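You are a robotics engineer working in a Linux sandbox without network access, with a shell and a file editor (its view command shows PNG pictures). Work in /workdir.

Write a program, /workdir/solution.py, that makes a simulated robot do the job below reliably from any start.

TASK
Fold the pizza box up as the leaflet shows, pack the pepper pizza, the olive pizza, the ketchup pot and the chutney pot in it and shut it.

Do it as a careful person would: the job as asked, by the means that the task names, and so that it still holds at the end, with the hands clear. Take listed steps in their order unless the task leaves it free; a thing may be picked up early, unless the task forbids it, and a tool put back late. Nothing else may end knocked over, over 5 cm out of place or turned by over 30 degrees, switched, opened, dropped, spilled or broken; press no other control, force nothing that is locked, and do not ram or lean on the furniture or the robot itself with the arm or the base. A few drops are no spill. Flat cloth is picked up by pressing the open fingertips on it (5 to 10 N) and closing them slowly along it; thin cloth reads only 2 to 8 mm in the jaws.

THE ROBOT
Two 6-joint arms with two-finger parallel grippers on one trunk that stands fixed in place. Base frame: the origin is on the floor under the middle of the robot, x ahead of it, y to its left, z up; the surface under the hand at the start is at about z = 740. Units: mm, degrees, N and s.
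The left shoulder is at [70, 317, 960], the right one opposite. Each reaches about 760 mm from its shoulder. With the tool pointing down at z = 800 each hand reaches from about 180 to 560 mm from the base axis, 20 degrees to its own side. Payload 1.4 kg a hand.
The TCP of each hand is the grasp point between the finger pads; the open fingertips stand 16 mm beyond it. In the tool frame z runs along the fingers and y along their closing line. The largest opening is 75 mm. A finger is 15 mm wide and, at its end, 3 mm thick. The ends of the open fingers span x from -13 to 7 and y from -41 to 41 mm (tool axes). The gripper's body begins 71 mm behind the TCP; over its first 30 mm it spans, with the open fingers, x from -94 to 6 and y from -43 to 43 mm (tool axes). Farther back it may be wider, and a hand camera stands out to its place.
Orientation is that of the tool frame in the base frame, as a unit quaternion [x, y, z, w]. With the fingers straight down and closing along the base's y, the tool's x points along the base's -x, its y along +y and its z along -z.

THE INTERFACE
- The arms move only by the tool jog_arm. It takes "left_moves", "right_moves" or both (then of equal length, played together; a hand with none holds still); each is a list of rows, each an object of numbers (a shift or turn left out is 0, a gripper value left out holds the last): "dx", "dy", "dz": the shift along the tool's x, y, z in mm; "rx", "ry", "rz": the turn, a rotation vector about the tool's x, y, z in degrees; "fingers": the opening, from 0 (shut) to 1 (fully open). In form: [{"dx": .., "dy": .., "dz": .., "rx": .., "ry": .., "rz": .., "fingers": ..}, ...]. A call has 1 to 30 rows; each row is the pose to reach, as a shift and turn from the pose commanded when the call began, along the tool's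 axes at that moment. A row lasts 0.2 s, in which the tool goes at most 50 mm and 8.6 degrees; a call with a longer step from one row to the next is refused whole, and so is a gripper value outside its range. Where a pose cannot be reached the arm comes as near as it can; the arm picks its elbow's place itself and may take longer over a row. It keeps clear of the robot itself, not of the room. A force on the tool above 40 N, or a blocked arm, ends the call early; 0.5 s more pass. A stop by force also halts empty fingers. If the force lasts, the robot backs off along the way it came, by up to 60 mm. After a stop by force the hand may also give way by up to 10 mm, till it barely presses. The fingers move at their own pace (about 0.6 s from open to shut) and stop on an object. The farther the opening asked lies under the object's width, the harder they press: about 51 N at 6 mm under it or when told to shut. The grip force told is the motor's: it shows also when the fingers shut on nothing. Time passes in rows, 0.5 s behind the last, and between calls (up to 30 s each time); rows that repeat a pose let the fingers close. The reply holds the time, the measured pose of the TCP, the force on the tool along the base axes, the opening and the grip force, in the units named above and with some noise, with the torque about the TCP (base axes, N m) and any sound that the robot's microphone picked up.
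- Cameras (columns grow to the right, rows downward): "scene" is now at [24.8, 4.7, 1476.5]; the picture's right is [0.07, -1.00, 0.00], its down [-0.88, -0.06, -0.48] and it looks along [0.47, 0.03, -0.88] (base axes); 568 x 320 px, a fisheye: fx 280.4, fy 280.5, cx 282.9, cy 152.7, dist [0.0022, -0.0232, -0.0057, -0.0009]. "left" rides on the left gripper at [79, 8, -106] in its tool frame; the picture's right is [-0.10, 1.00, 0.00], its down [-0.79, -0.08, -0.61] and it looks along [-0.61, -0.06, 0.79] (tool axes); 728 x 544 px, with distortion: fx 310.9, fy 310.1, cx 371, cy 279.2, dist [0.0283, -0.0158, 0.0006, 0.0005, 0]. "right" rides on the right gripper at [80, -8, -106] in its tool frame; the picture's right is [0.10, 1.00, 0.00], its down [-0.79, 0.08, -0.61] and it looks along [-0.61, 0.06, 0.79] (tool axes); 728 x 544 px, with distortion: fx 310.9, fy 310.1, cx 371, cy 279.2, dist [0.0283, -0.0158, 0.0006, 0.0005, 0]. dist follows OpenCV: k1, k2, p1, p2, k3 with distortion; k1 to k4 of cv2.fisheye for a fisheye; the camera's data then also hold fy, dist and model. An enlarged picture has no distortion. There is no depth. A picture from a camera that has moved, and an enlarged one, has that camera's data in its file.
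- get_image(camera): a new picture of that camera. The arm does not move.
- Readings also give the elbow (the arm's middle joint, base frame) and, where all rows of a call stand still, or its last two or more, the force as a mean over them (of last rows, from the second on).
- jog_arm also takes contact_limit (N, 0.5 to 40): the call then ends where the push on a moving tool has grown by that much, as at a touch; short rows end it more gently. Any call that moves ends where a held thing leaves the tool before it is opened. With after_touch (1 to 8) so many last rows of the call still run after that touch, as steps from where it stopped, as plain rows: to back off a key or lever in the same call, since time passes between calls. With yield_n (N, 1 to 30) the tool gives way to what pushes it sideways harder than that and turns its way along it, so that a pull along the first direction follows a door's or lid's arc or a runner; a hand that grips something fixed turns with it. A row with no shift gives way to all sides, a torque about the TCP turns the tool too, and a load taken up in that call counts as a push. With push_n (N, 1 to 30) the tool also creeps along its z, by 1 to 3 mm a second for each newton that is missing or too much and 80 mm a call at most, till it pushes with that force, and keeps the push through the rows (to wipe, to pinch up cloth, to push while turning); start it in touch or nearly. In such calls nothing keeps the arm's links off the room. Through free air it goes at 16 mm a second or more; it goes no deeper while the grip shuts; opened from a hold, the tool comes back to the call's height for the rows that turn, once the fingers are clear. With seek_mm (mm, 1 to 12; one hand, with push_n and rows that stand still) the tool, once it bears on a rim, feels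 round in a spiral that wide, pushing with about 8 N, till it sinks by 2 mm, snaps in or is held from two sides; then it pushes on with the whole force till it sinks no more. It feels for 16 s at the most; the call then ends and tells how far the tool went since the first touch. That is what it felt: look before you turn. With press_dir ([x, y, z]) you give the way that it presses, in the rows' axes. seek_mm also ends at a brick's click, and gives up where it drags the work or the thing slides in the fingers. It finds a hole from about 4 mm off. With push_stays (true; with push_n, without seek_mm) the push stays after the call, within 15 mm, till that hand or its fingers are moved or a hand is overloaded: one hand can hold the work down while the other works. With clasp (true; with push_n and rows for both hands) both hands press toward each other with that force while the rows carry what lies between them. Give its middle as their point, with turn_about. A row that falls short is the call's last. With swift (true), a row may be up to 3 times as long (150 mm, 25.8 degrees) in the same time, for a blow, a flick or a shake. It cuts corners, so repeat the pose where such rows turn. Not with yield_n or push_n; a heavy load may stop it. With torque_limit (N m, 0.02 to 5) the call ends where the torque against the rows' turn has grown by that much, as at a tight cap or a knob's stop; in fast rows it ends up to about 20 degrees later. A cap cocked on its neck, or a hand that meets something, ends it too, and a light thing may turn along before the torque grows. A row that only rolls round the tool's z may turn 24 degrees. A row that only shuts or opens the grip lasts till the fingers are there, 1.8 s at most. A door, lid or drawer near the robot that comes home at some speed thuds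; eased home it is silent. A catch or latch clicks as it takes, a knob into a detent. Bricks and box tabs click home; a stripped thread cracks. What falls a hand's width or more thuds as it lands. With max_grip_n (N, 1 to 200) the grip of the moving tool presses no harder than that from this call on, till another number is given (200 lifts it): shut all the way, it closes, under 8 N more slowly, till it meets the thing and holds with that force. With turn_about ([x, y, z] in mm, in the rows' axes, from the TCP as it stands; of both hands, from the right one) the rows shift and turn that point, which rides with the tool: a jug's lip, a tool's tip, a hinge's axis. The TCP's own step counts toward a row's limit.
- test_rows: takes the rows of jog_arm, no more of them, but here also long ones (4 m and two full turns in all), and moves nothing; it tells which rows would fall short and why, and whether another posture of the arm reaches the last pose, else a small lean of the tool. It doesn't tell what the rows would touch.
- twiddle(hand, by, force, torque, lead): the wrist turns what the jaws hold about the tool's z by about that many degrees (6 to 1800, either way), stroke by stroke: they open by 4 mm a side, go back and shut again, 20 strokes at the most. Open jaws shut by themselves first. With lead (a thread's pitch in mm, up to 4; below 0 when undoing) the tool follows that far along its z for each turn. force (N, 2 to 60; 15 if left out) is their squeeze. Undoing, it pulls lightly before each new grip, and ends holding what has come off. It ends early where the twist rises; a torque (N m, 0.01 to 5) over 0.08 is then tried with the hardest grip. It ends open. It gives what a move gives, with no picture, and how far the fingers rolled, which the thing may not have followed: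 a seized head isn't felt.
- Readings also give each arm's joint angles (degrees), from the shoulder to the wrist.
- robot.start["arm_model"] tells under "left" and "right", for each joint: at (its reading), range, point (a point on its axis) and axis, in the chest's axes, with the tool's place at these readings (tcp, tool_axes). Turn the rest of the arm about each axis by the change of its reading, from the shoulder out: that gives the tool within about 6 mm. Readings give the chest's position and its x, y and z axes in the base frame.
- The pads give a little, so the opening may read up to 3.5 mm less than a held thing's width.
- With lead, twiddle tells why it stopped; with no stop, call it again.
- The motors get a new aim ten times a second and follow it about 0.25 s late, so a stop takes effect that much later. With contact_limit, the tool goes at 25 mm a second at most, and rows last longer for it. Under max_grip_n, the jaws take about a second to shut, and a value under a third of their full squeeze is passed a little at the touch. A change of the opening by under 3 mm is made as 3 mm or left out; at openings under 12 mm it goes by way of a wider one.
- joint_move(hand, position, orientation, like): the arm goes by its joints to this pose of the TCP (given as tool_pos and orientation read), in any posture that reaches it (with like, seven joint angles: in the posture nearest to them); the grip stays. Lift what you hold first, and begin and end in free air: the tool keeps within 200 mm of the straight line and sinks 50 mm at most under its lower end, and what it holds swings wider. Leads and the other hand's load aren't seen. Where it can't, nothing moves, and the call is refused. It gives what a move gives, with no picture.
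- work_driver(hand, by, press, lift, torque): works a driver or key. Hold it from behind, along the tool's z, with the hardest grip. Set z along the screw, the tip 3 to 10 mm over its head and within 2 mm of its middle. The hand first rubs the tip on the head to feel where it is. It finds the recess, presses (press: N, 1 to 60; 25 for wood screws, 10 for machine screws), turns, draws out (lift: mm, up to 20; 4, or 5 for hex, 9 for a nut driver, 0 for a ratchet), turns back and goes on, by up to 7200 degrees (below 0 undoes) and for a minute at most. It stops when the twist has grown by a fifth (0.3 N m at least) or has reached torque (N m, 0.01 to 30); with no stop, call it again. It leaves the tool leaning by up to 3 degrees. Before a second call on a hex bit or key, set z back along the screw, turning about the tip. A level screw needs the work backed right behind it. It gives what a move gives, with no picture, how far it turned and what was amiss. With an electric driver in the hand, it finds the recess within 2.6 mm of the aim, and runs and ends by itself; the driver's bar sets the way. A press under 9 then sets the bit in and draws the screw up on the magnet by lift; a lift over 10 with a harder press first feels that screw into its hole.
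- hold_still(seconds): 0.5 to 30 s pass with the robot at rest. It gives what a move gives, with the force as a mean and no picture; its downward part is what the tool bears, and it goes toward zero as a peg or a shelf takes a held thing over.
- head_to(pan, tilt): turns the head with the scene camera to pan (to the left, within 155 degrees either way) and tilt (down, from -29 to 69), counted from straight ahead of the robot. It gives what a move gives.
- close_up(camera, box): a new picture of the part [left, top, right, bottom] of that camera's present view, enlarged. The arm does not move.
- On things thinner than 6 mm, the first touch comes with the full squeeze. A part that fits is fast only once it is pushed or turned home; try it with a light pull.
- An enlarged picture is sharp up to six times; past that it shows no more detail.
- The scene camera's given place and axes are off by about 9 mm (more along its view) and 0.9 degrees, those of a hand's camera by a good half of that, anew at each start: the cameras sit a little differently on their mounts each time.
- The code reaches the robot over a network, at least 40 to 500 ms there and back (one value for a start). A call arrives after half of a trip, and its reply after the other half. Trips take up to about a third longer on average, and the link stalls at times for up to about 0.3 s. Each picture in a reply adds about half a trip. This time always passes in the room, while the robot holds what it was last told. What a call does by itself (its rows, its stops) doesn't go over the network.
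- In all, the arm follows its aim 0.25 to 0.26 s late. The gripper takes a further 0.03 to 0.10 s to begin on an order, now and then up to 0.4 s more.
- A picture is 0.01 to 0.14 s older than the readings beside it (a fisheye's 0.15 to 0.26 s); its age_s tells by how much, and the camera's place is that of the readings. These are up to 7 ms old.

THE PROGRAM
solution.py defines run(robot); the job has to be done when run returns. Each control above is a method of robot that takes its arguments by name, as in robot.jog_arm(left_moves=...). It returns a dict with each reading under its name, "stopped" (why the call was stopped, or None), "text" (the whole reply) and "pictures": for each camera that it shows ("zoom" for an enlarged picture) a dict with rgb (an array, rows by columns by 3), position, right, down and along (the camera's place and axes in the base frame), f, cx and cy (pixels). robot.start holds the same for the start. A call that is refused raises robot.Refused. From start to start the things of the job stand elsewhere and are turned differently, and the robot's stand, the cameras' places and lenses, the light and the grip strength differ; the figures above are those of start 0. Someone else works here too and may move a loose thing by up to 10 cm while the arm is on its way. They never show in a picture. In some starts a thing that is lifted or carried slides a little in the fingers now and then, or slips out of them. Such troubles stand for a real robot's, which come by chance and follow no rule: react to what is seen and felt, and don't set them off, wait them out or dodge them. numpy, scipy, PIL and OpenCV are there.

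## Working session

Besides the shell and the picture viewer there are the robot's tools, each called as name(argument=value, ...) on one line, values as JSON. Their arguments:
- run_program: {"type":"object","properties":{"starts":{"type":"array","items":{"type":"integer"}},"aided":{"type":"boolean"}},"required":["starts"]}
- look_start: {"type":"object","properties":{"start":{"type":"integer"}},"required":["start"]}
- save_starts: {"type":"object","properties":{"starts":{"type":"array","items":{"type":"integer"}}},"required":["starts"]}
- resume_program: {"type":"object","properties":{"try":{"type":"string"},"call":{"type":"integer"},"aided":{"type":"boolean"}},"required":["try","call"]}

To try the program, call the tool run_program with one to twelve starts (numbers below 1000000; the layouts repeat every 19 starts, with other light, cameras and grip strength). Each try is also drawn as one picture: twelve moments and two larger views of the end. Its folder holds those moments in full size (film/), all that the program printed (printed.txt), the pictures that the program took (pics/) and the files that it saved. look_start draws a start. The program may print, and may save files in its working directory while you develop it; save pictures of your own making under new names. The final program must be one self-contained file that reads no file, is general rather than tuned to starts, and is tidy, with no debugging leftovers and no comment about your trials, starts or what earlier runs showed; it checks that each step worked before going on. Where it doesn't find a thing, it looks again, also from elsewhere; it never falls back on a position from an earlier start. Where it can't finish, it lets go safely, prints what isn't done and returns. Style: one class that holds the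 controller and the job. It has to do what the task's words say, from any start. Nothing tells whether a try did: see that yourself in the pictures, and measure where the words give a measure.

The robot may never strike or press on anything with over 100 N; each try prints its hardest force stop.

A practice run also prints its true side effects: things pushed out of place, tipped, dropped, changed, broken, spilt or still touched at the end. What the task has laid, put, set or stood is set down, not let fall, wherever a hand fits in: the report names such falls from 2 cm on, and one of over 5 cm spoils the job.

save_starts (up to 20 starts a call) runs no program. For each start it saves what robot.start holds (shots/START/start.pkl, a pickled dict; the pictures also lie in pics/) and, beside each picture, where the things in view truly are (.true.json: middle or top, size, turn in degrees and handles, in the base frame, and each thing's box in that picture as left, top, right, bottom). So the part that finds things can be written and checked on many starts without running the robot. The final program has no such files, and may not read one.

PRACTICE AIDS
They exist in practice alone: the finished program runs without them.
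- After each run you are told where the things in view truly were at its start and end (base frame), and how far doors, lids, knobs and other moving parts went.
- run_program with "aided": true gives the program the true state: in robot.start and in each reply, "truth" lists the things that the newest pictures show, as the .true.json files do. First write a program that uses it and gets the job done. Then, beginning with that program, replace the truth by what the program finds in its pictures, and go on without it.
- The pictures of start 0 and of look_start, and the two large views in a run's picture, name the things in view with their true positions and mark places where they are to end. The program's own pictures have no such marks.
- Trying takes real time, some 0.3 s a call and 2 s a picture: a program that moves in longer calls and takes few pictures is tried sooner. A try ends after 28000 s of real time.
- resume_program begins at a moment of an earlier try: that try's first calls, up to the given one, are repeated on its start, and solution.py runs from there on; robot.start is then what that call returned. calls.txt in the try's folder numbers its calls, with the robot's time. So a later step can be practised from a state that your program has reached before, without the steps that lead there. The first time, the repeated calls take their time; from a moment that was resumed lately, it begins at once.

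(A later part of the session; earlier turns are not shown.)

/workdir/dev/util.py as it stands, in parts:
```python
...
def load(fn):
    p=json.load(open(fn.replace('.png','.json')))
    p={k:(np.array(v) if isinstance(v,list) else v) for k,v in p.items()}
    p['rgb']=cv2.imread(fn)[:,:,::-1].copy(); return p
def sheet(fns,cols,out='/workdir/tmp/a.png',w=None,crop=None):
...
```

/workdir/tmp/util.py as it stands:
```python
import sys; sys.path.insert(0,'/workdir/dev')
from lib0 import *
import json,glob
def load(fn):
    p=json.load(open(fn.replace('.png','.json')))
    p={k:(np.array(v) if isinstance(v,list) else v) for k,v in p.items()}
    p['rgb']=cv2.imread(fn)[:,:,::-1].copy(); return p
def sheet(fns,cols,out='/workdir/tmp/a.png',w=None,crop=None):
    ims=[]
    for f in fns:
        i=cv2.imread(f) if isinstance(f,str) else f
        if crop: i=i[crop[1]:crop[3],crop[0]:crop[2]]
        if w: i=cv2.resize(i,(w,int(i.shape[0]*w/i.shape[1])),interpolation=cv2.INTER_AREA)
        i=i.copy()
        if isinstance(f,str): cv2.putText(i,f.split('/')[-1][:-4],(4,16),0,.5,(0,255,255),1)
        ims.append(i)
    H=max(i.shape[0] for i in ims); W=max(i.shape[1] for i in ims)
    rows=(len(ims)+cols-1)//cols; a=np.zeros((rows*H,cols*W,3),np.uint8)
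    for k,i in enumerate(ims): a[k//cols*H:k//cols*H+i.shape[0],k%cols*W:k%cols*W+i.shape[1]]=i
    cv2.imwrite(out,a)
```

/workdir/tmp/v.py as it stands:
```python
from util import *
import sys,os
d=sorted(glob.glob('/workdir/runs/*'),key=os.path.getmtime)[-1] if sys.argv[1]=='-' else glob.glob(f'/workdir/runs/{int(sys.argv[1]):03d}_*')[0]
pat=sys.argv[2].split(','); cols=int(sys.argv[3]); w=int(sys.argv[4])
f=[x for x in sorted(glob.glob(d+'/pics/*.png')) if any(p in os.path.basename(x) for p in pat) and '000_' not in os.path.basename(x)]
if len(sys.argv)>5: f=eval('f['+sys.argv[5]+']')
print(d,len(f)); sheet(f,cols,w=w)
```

```bash
cd /workdir; tmp/l 63 | grep -E "rest|SAVED|plan|KEY|STOP|TROUB|UNS" | cut -c1-170 | head -60; tmp/l 63 | tail -34; cd tmp && python v.py 63 zoom 4 400 :8
```

```text
481 plan 0.14 right {'flip': 1, 'lean': 15} x [1 0 0.3] z [0.3 0 -1] hold None cpu 0.7
499 rest r [-43.1 302.6 10.6] F [-2.8 -3.8 -3.5] w 75.1 g 0.0 box[458 36 137]
510 STOPPED stopped in row 3 (right hand): the held thing left the tool
510 KEY jog_arm stopped in row 3 (right hand) the held thing left the tool
512 rest r [-46.9 293.3 8.9] F [-3.7 -3.7 -3.4] w 74.8 g 0.0 box[469 55 137]
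529 rest r [-44.2 300.1 9.8] F [0.2 0.3 -1.9] w 74.5 g 0.1 F=55
541 rest r [-47.4 286.9 10] F [-1.8 -3.5 -3.7] w 75.1 g 0.0 F=63 box[469 53 137]
544 SAVED flap call 544
545 plan 0.0 right {'flip': 1, 'lean': 0} x [0 1 0] z [0 0 -1] hold None cpu 0.0
559 rest r [-70.6 247.6 6.3] F [-0.1 -4.9 -4.7] w 74.5 g 0.0 box[469 54 137]
574 STOPPED stopped in row 3 (right hand): the held thing left the tool
574 KEY jog_arm stopped in row 3 (right hand) the held thing left the tool
576 rest r [-69.8 251.5 7] F [-0.3 -1 -4] w 75.1 g 0.1 LW=37 box[468 62 134]
595 rest r [-64.8 247.9 10.7] F [0 -0.4 -3.4] w 75.1 g 0.0 LW=89 box[469 63 134]
609 rest r [-44.5 247.2 9.6] F [0.6 -0.3 -4] w 74.5 g 0.0 LW=103
612 SAVED left_wing call 612
627 plan 0.26 right {'flip': -1, 'lean': 15} x [0 1 0.3] z [0 0.3 -1] hold None cpu 0.6
641 rest r [71.2 251.6 10.6] F [-3.8 -6 -3.3] w 75.1 g 0.2 box[475 64 150]
659 rest r [68.9 254 12.8] F [0.2 -0.4 -4.4] w 75.1 g 0.1 RW=34 box[482 64 152]
674 rest r [61.4 252.4 11.7] F [-3.1 -4.8 -3.4] w 74.8 g 0.1 RW=83 box[483 64 152]
690 rest r [54.4 253.5 12.1] F [-0.1 -1.4 -3.1] w 75.1 g 0.1 RW=93 box[484 65 153]
706 rest r [48.8 249.3 11.1] F [-2.7 -4.3 -3.8] w 75.1 g 0.0 RW=100 box[484 65 153]
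709 SAVED right_wing call 709
710 plan 7.586416667206238 [364 -25 123] [569 181 -180] [719 91 -180] left
733 UNSETTLED left [1.7 4.3 -5.6] q [6.4 71.3 41.8 36.2 93.2 5.4] lack [-0.1 -0.3 -0.3 -0.5 0.1 -0.1] trim [0 -0.1 0.6 -0.5 -0.3 0.1] F [-3.8 0.3 -1.8]
742 plan pepper pizza 1.6076991050850502 left -30 [-24 42 0]
761 plan olive pizza 0.8187904013231937 left -20 [-24 -30 0]
776 plan ketchup pot 0.7067093684081828 left -20 [59 42 0]
798 plan chutney pot 0.10685309672097616 left 0 [59 -30 30]
838 SAVED packed call 838
839 plan ((2.7894243390092393), ([489., 99., 153])) 126 42
851 plan ((0.4294111246710381), ([490., 92., 152])) [{'hand': 'right', 'x': 0, 'lean': 0, 'flip': 1, 'back': 34}, {'hand': 'left', 'lean': -12, 'flip': -1}]
887 KEY jog_arm the right forearm leant on something, up to 10 N 
890 SAVED crease call 890
891 KEY jog_arm the right forearm leant on something, up to 16 N 
893 KEY jog_arm the right forearm leant on something, up to 12 N 
910 SAVED raised call 910
911 plan ((7.523991723874595), ([487., 89., 121])) 42 14
926 plan ((5.823991723874595), ([492., 87., 120])) [{'hand': 'left', 'x': 25, 'lean': -30, 'flip': 1}, {'hand': 'right', 'lean': 10, 'flip': 1}]
952 SAVED posted call 952
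972 SAVED tucked call 972
904 off r [4 200 35.6] F [-2.8 -2.8 -4.4] w 0.0 g 44.6 BW=48 LBE=88 RBE=86 box[487 89 151]
910 SAVED raised call 910
911 plan ((7.523991723874595), ([487., 89., 121])) 42 14
924 slid l [103.3 -54.6 32.3] F [6.4 7.5 0.3] w 2.4 g 24.6 box[492 87 120] tilt1
926 slid to [487 89 121] [492 87 120]
926 plan ((5.823991723874595), ([492., 87., 120])) [{'hand': 'left', 'x': 25, 'lean': -30, 'flip': 1}, {'hand': 'right', 'lean': 10, 'flip': 1}]
932 120 l [25.1 53.2 157.8] F [5.8 3.5 1.2] w 0.0 g 44.8 BW=72 L=50 RBE=88
932 outer l [25.1 53.2 157.8] F [5.8 3.5 1.2] w 0.0 g 44.8
934 145 l [27.6 1.3 121.4] F [6.3 3.4 1.4] w 0.0 g 44.6 BW=87 L=59
934 outer l [27.6 1.3 121.4] F [6.3 3.4 1.4] w 0.0 g 44.6
936 160 l [26.9 -17.5 93] F [2.7 2.9 3.7] w 0.0 g 44.7 BW=90 L=72 RW=99
936 outer l [26.9 -17.5 93] F [2.7 2.9 3.7] w 0.0 g 44.7
940 open l [18.9 -31.8 97.9] F [5.1 6.6 0.3] w 75.1 g 0.1 box[493 87 120]
940 outer l [18.3 -106.8 102] F [5.1 6.6 0.3] w 75.1 g 0.1
950 hold r [23.5 118.6 -4.9] F [-0.9 -4.4 19.8] w 0.0 g 43.8 L=70
952 SAVED posted call 952
954 half l [23.4 -5.6 88.9] F [3.4 4.4 1] w 75.1 g 0.1 BW=86 L=78 F=78 box[484 84 122]
954 outer l [21.8 -80.3 81.5] F [3.4 4.4 1] w 75.1 g 0.1
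956 in l [27.4 12.3 89.1] F [5.1 2.6 1.9] w 75.1 g 0.4 F=112 box[481 85 123]
956 outer l [26.3 -61.3 73.9] F [5.1 2.6 1.9] w 75.1 g 0.4
960 down l [26.9 8.7 70.4] F [4.1 2.9 1.6] w 75.1 g 0.6 L=86
960 outer l [27 -62.7 47.1] F [4.1 2.9 1.6] w 75.1 g 0.6
962 eased l [25.6 -10.6 66.6] F [-0 0.7 -0.7] w 74.8 g 0.0 IW=92 F=94 box[488 87 122]
962 outer l [25.2 -83.4 49.5] F [-0 0.7 -0.7] w 74.8 g 0.0
966 rolled l [28.1 -9.4 63.6] F [-3.9 -3.1 -1.1] w 75.1 g 0.0 L=89 F=90 box[489 88 122]
966 outer l [26.8 -83.6 75.3] F [-3.9 -3.1 -1.1] w 75.1 g 0.0
968 home l [29.9 -16.3 47.8] F [5 4 17.2] w 74.8 g 0.0 BW=88 L=94 F=85
968 outer l [29.1 -89.8 62] F [5 4 17.2] w 74.8 g 0.0
970 let go l [20 -24.2 121.3] F [-0.1 0.8 -3.3] w 75.1 g 0.1
970 outer l [19.4 -97.6 137.5] F [-0.1 0.8 -3.3] w 75.1 g 0.1
972 SAVED tucked call 972
978 parked l [560.5 84.7 264.9] F [3.1 -2.3 1.7] w 75.1 g 0.1
980 later l [560.3 85.2 265] F [0.8 -0.4 -0.3] w 75.1 g 0.2

/workdir/runs/063_start8 8
```

View /workdir/tmp/a.png

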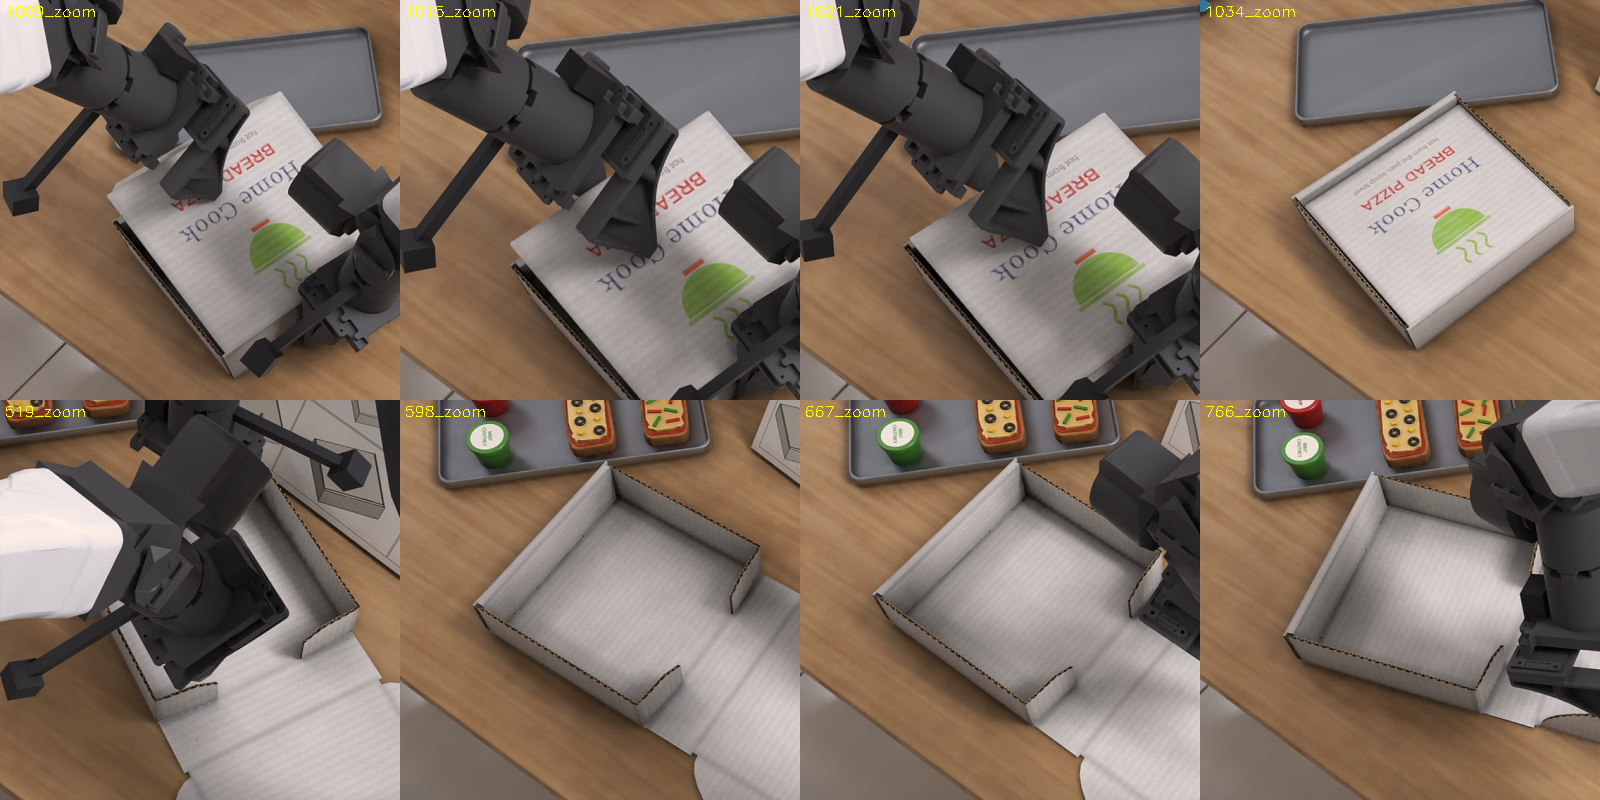

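```bash
cd /workdir
cp -r src src_ctx8; ls runs/014_start8/pics | head -30; cd tmp && python -c "
from util import *
sheet([f'/workdir/shots/{i}/pics/000_scene.png' for i in range(19)],4,w=480)"; python -c "
import json;print(json.load(open('/workdir/shots/8/pics/000_scene.true.json'))['things'][0]); print([t['name'] for t in json.load(open('/workdir/shots/2/pics/000_scene.true.json'))['things']])"
```

```text
000_left.json
000_left.png
000_right.json
000_right.png
000_scene.json
000_scene.png
006_scene.json
006_scene.png
009_scene.json
009_scene.png
012_scene.json
012_scene.png
013_zoom.json
013_zoom.png
014_zoom.json
014_zoom.png
015_zoom.json
015_zoom.png
019_right.json
019_right.png
020_scene.json
020_scene.png
021_zoom.json
021_zoom.png
026_right.json
026_right.png
031_right.json
031_right.png
036_right.json
036_right.png
{'name': 'pizza box', 'centre': [340.0, -9.0, 741.0], 'size': [203.0, 193.0, 3.0], 'yaw': 137.0, 'tilt': 0, 'foot_top_z': [740.0, 743.0], 'box': [242, 92, 337, 182]}
['pizza box', 'pepper pizza', 'pizza box inside', 'olive pizza', 'ketchup pot', 'chutney pot', 'pizza box right front ear', 'pizza box right side', 'pizza box right back ear', 'pizza box front wall', 'pizza box wall top', 'pizza box inner wall', 'blue t-shirt', 'pizza box back wall', 'pizza box right lid wing', 'pizza box left front ear']
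```

View /workdir/tmp/a.png

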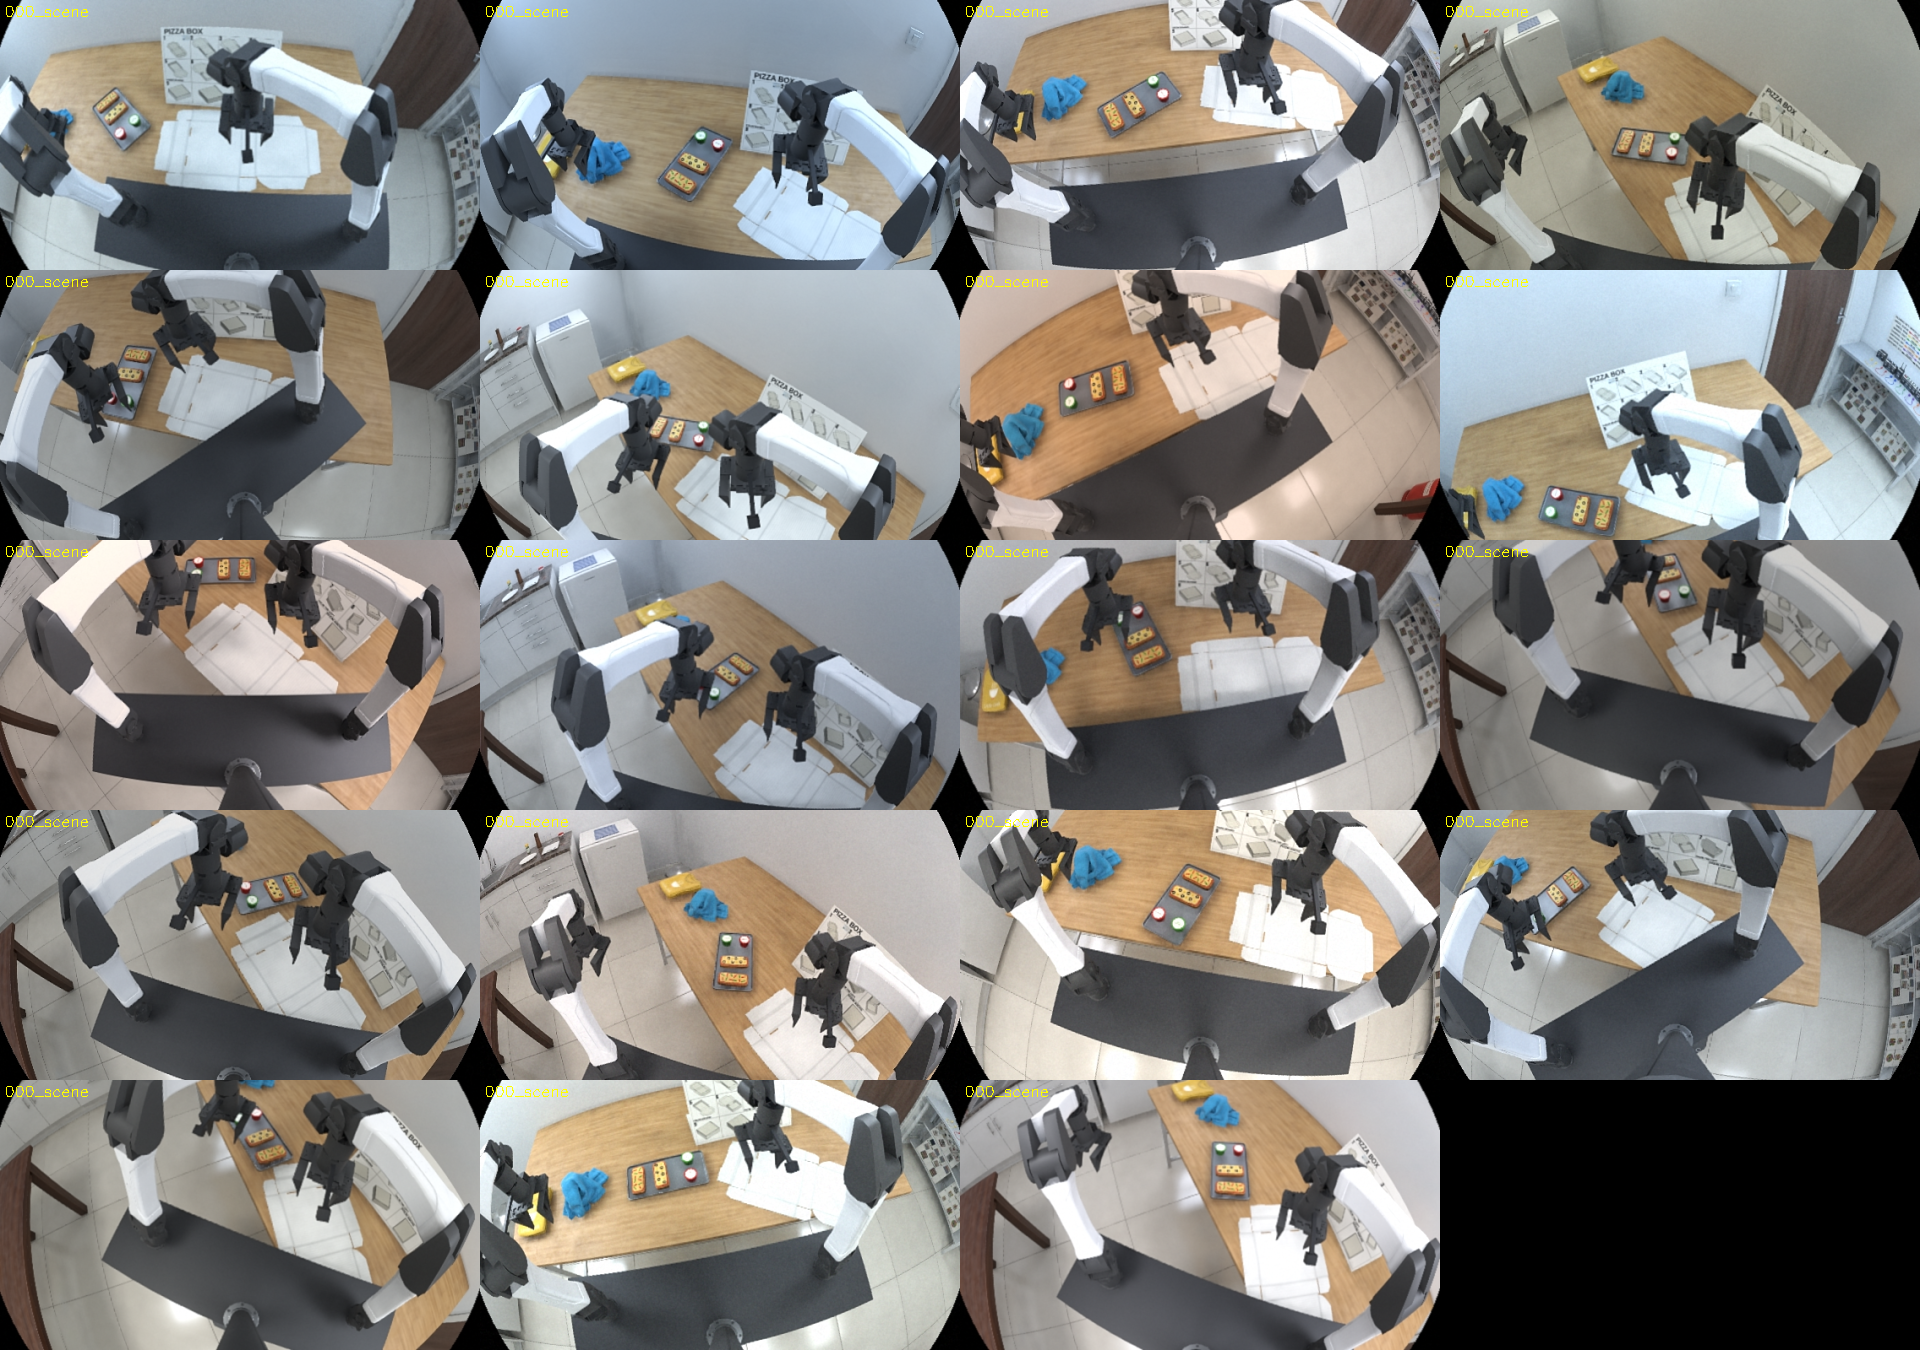

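```bash
cd /workdir; wc -l src/*; cat mk.sh; cat src/a_head.py
```

```text
  155 src/a_head.py
  325 src/b_arm.py
  163 src/c_see.py
   88 src/d_plan.py
  149 src/e_fold.py
   92 src/f_straddle.py
   80 src/g_slide.py
  165 src/h_pack.py
  163 src/i_shut.py
   44 src/x_dev.py
 1424 total
#!/bin/bash
# mk.sh experiment.py [state.pkl] : builds a development solution.py
cd /workdir; cat src/[a-w]_*.py src/x_dev.py dev/base1.py > solution.py
if [ -n "$2" ]; then python -c "
import base64,zlib,sys; print('BLOB=%r'%base64.b64encode(zlib.compress(open('$2','rb').read())).decode())" >> solution.py; else echo "BLOB=None" >> solution.py; fi
cat $1 >> solution.py; python -m py_compile solution.py
"""Folds a pizza box from its flat blank, packs two pizzas and two pots into it and shuts it.

Lengths are mm and angles degrees. The box frame has its origin on the table under the middle of the
base, x toward the box's right side, y toward its lid and z up.
"""
import itertools
import re

import cv2
import numpy as np
from scipy.ndimage import map_coordinates
from scipy.optimize import least_squares
from scipy.spatial.transform import Rotation

HANDS = ('left', 'right')
OTHER = {'left': 'right', 'right': 'left'}
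TABLE = 740.0
X, Y, Z = np.eye(3)

# The arms: six joints each, the left one mirrored.
MIRROR = {'left': -1, 'right': 1}
JOINT_MIN = np.array([-148.0, -88, 24, -88, 2, -118])
JOINT_MAX = np.array([173.0, 118, 175, 88, 178, 118])
STIFFNESS = np.array([300.0, 380, 300, 13, 14, 11])  # N m / rad
UPPER_ARM, FOREARM, WRIST, ELBOW_BEND = 264.0, 252.3, 73.8, 13.77
WRIST_TO_TCP = np.array([44.0, 0, 166.5])
OPEN, TIP = 75.0, 16.0
PARKED = np.array([-75.0, 0, 95, 85, 90, 0])
PLATFORM = np.array([[-120.0, -395, 797], [167, 395, 885]])
# Balls that fill a finger (x, y beyond its pad, z, radius) and the rest of the hand (x, y, z, radius).
FINGER_BALLS = np.array([[0, 3, 0, 4], [-18, 3, 0, 4], [-2, 7, -19, 8], [-36, 7, -19, 8], [-8, 14, -44, 14],
                         [-40, 14, -44, 14], [-72, 14, -44, 14], [-15, 16, -66, 20], [-72, 16, -66, 20.0]])
HAND_BALLS = np.array([[-44, 0, -88, 45], [-44, 0, -125, 38], [-44, 0, -166, 42], [82, 0, -115, 26],
                       [42, 0, -125, 16], [5, 0, -130, 16.0]])
LINK_RADII = np.array([36.0, 40, 42, 38, 38, 40, 48, 52, 45, 45])


def mirrored(outline):
    return [(-x, y) for x, y in outline[::-1]]


def symmetric(half):
    return half + mirrored(half)


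# The blank. Each panel: its parent, a point on its crease, the axis it folds about, its outline.
PANELS = {
    'base': (None, None, None, symmetric([(101.6, -96.6), (101.6, 96.6)])),
    'front wall': ('base', (0, -96.6), -X, symmetric([(102.4, -146.6), (102.4, -96.6)])),
    'wall top': ('front wall', (0, -146.6), -X, symmetric([(98, -153.3), (98, -146.6)])),
    'inner wall': ('wall top', (0, -153.3), -X, symmetric(
        [(37.6, -199.3), (40.7, -202.6), (71.2, -202.6), (73.7, -199.3), (94.9, -199.3), (97.7, -153.3)])),
    'back wall': ('base', (0, 96.6), X, symmetric([(101.5, 96.6), (101.5, 146.7)])),
    'lid': ('back wall', (0, 146.7), X, symmetric([(97.1, 146.7), (97.1, 329.5)])),
    'flap': ('lid', (0, 329.5), X, symmetric([(92, 329.5), (80.3, 371.4)])),
}
SIDES = {'right': 1, 'left': -1}
for _side, _sign in SIDES.items():
    _flip = list if _sign > 0 else mirrored
    PANELS.update({
        f'{_side} side': ('base', (_sign * 101.6, 0), -_sign * Y, _flip(
            [(101.6, -93.1), (151.5, -93.1), (151.5, 93.1), (101.6, 93.1)])),
        f'{_side} front ear': (f'{_side} side', (0, -93.1), -X, _flip(
            [(104.8, -93.1), (104.8, -151.8), (138.3, -151.8), (148.8, -133), (148.8, -93.1)])),
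        f'{_side} back ear': (f'{_side} side', (0, 93.1), X, _flip(
            [(105, 93.1), (149.2, 93.1), (149.2, 130), (139.3, 149.5), (105, 149.5)])),
        f'{_side} wing': ('lid', (_sign * 97.1, 0), -_sign * Y, _flip(
            [(97.1, 153), (104.8, 154.2), (112.9, 159.3), (122, 168.8), (131.2, 182), (139.3, 198.3),
             (139.3, 306), (97.1, 322.8)])),
    })
SLOT = [(37.2, -92), (74.5, -92), (74.5, -87), (37.2, -87)]
CARD = 3.0
# What goes into the box, and where; the tray that it comes on.
PLACES = {'pepper pizza': (-24, 42), 'olive pizza': (-24, -30), 'ketchup pot': (59, 42), 'chutney pot': (59, -30)}
SIZES = {'pizza': (114, 52, 22), 'pot': (46, 46, 32), 'tray': (150, 300, 14)}
FLOOR = 4.0
# What has to lie on the table.
BORNE = np.array([[-85, -96, 0], [85, -96, 0], [-85, 150, 0], [85, 150, 0], [-30, 330, 0], [30, 330, 0.0]])


def vec(*values):
    return np.array(values, float)


def unit(v):
    return v / (np.linalg.norm(v, axis=-1, keepdims=True) + 1e-12)


def turn(vector):
    """Rotation matrices of rotation vectors in degrees."""
    v = np.radians(np.asarray(vector, float))
    return Rotation.from_rotvec(v.reshape(-1, 3)).as_matrix().reshape(v.shape + (3,))


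def turn_vector(matrix):
    return np.degrees(Rotation.from_matrix(matrix.reshape(-1, 3, 3)).as_rotvec()).reshape(matrix.shape[:-1])


def about(axis, angle):
    """Rotation matrices about the axis number 0, 1 or 2."""
    a = np.radians(angle)
    m = np.zeros(np.shape(a) + (3, 3))
    i, j = (axis + 1) % 3, (axis + 2) % 3
    m[..., axis, axis] = 1
    m[..., i, i] = m[..., j, j] = np.cos(a)
    m[..., j, i] = np.sin(a)
    m[..., i, j] = -m[..., j, i]
    return m


def apply(matrix, v):
    return (matrix @ np.asarray(v, float)[..., None])[..., 0]


def cos_sin(angle):
    return np.cos(np.radians(angle)), np.sin(np.radians(angle))


def inside(outline, points):
    a = np.asarray(outline, float)
    b = np.roll(a, -1, 0)
    x, y = points[..., :1], points[..., 1:2]
    crossing = a[:, 0] + (y - a[:, 1]) * (b[:, 0] - a[:, 0]) / (b[:, 1] - a[:, 1] + 1e-12)
    return (((a[:, 1] > y) != (b[:, 1] > y)) & (x < crossing)).sum(-1) % 2 == 1


def box_distance(points, low, high):
    """Signed distance from an upright box."""
    d = np.maximum(low - points, points - high)
    return np.linalg.norm(np.maximum(d, 0), axis=-1) + np.minimum(d.max(-1), 0)


class Trouble(Exception):
    """A step did not work out."""


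class PizzaBoxJob:
    """The controller of both arms and the job."""

    def __init__(self, robot):
        self.robot = robot
        self.reading = robot.start
        self.aim = {hand: self.read_pose(hand) for hand in HANDS}
        self.heard = ''
        self.adrift = {hand: True for hand in HANDS}
        self.opening = {hand: OPEN for hand in HANDS}
        self.offsets = {hand: np.zeros(6) for hand in HANDS}
        self.trim = {hand: np.zeros(6) for hand in HANDS}
        self.mounts = {camera: np.zeros(6) for camera in HANDS + ('scene',)}
        self.random = np.random.default_rng(0)
        self.box = None
        self.angles = {name: 0.0 for name in PANELS if name != 'base'}
        self.obstacles = {}
        self.things = {}
        self.rim = self.rim_points()
```

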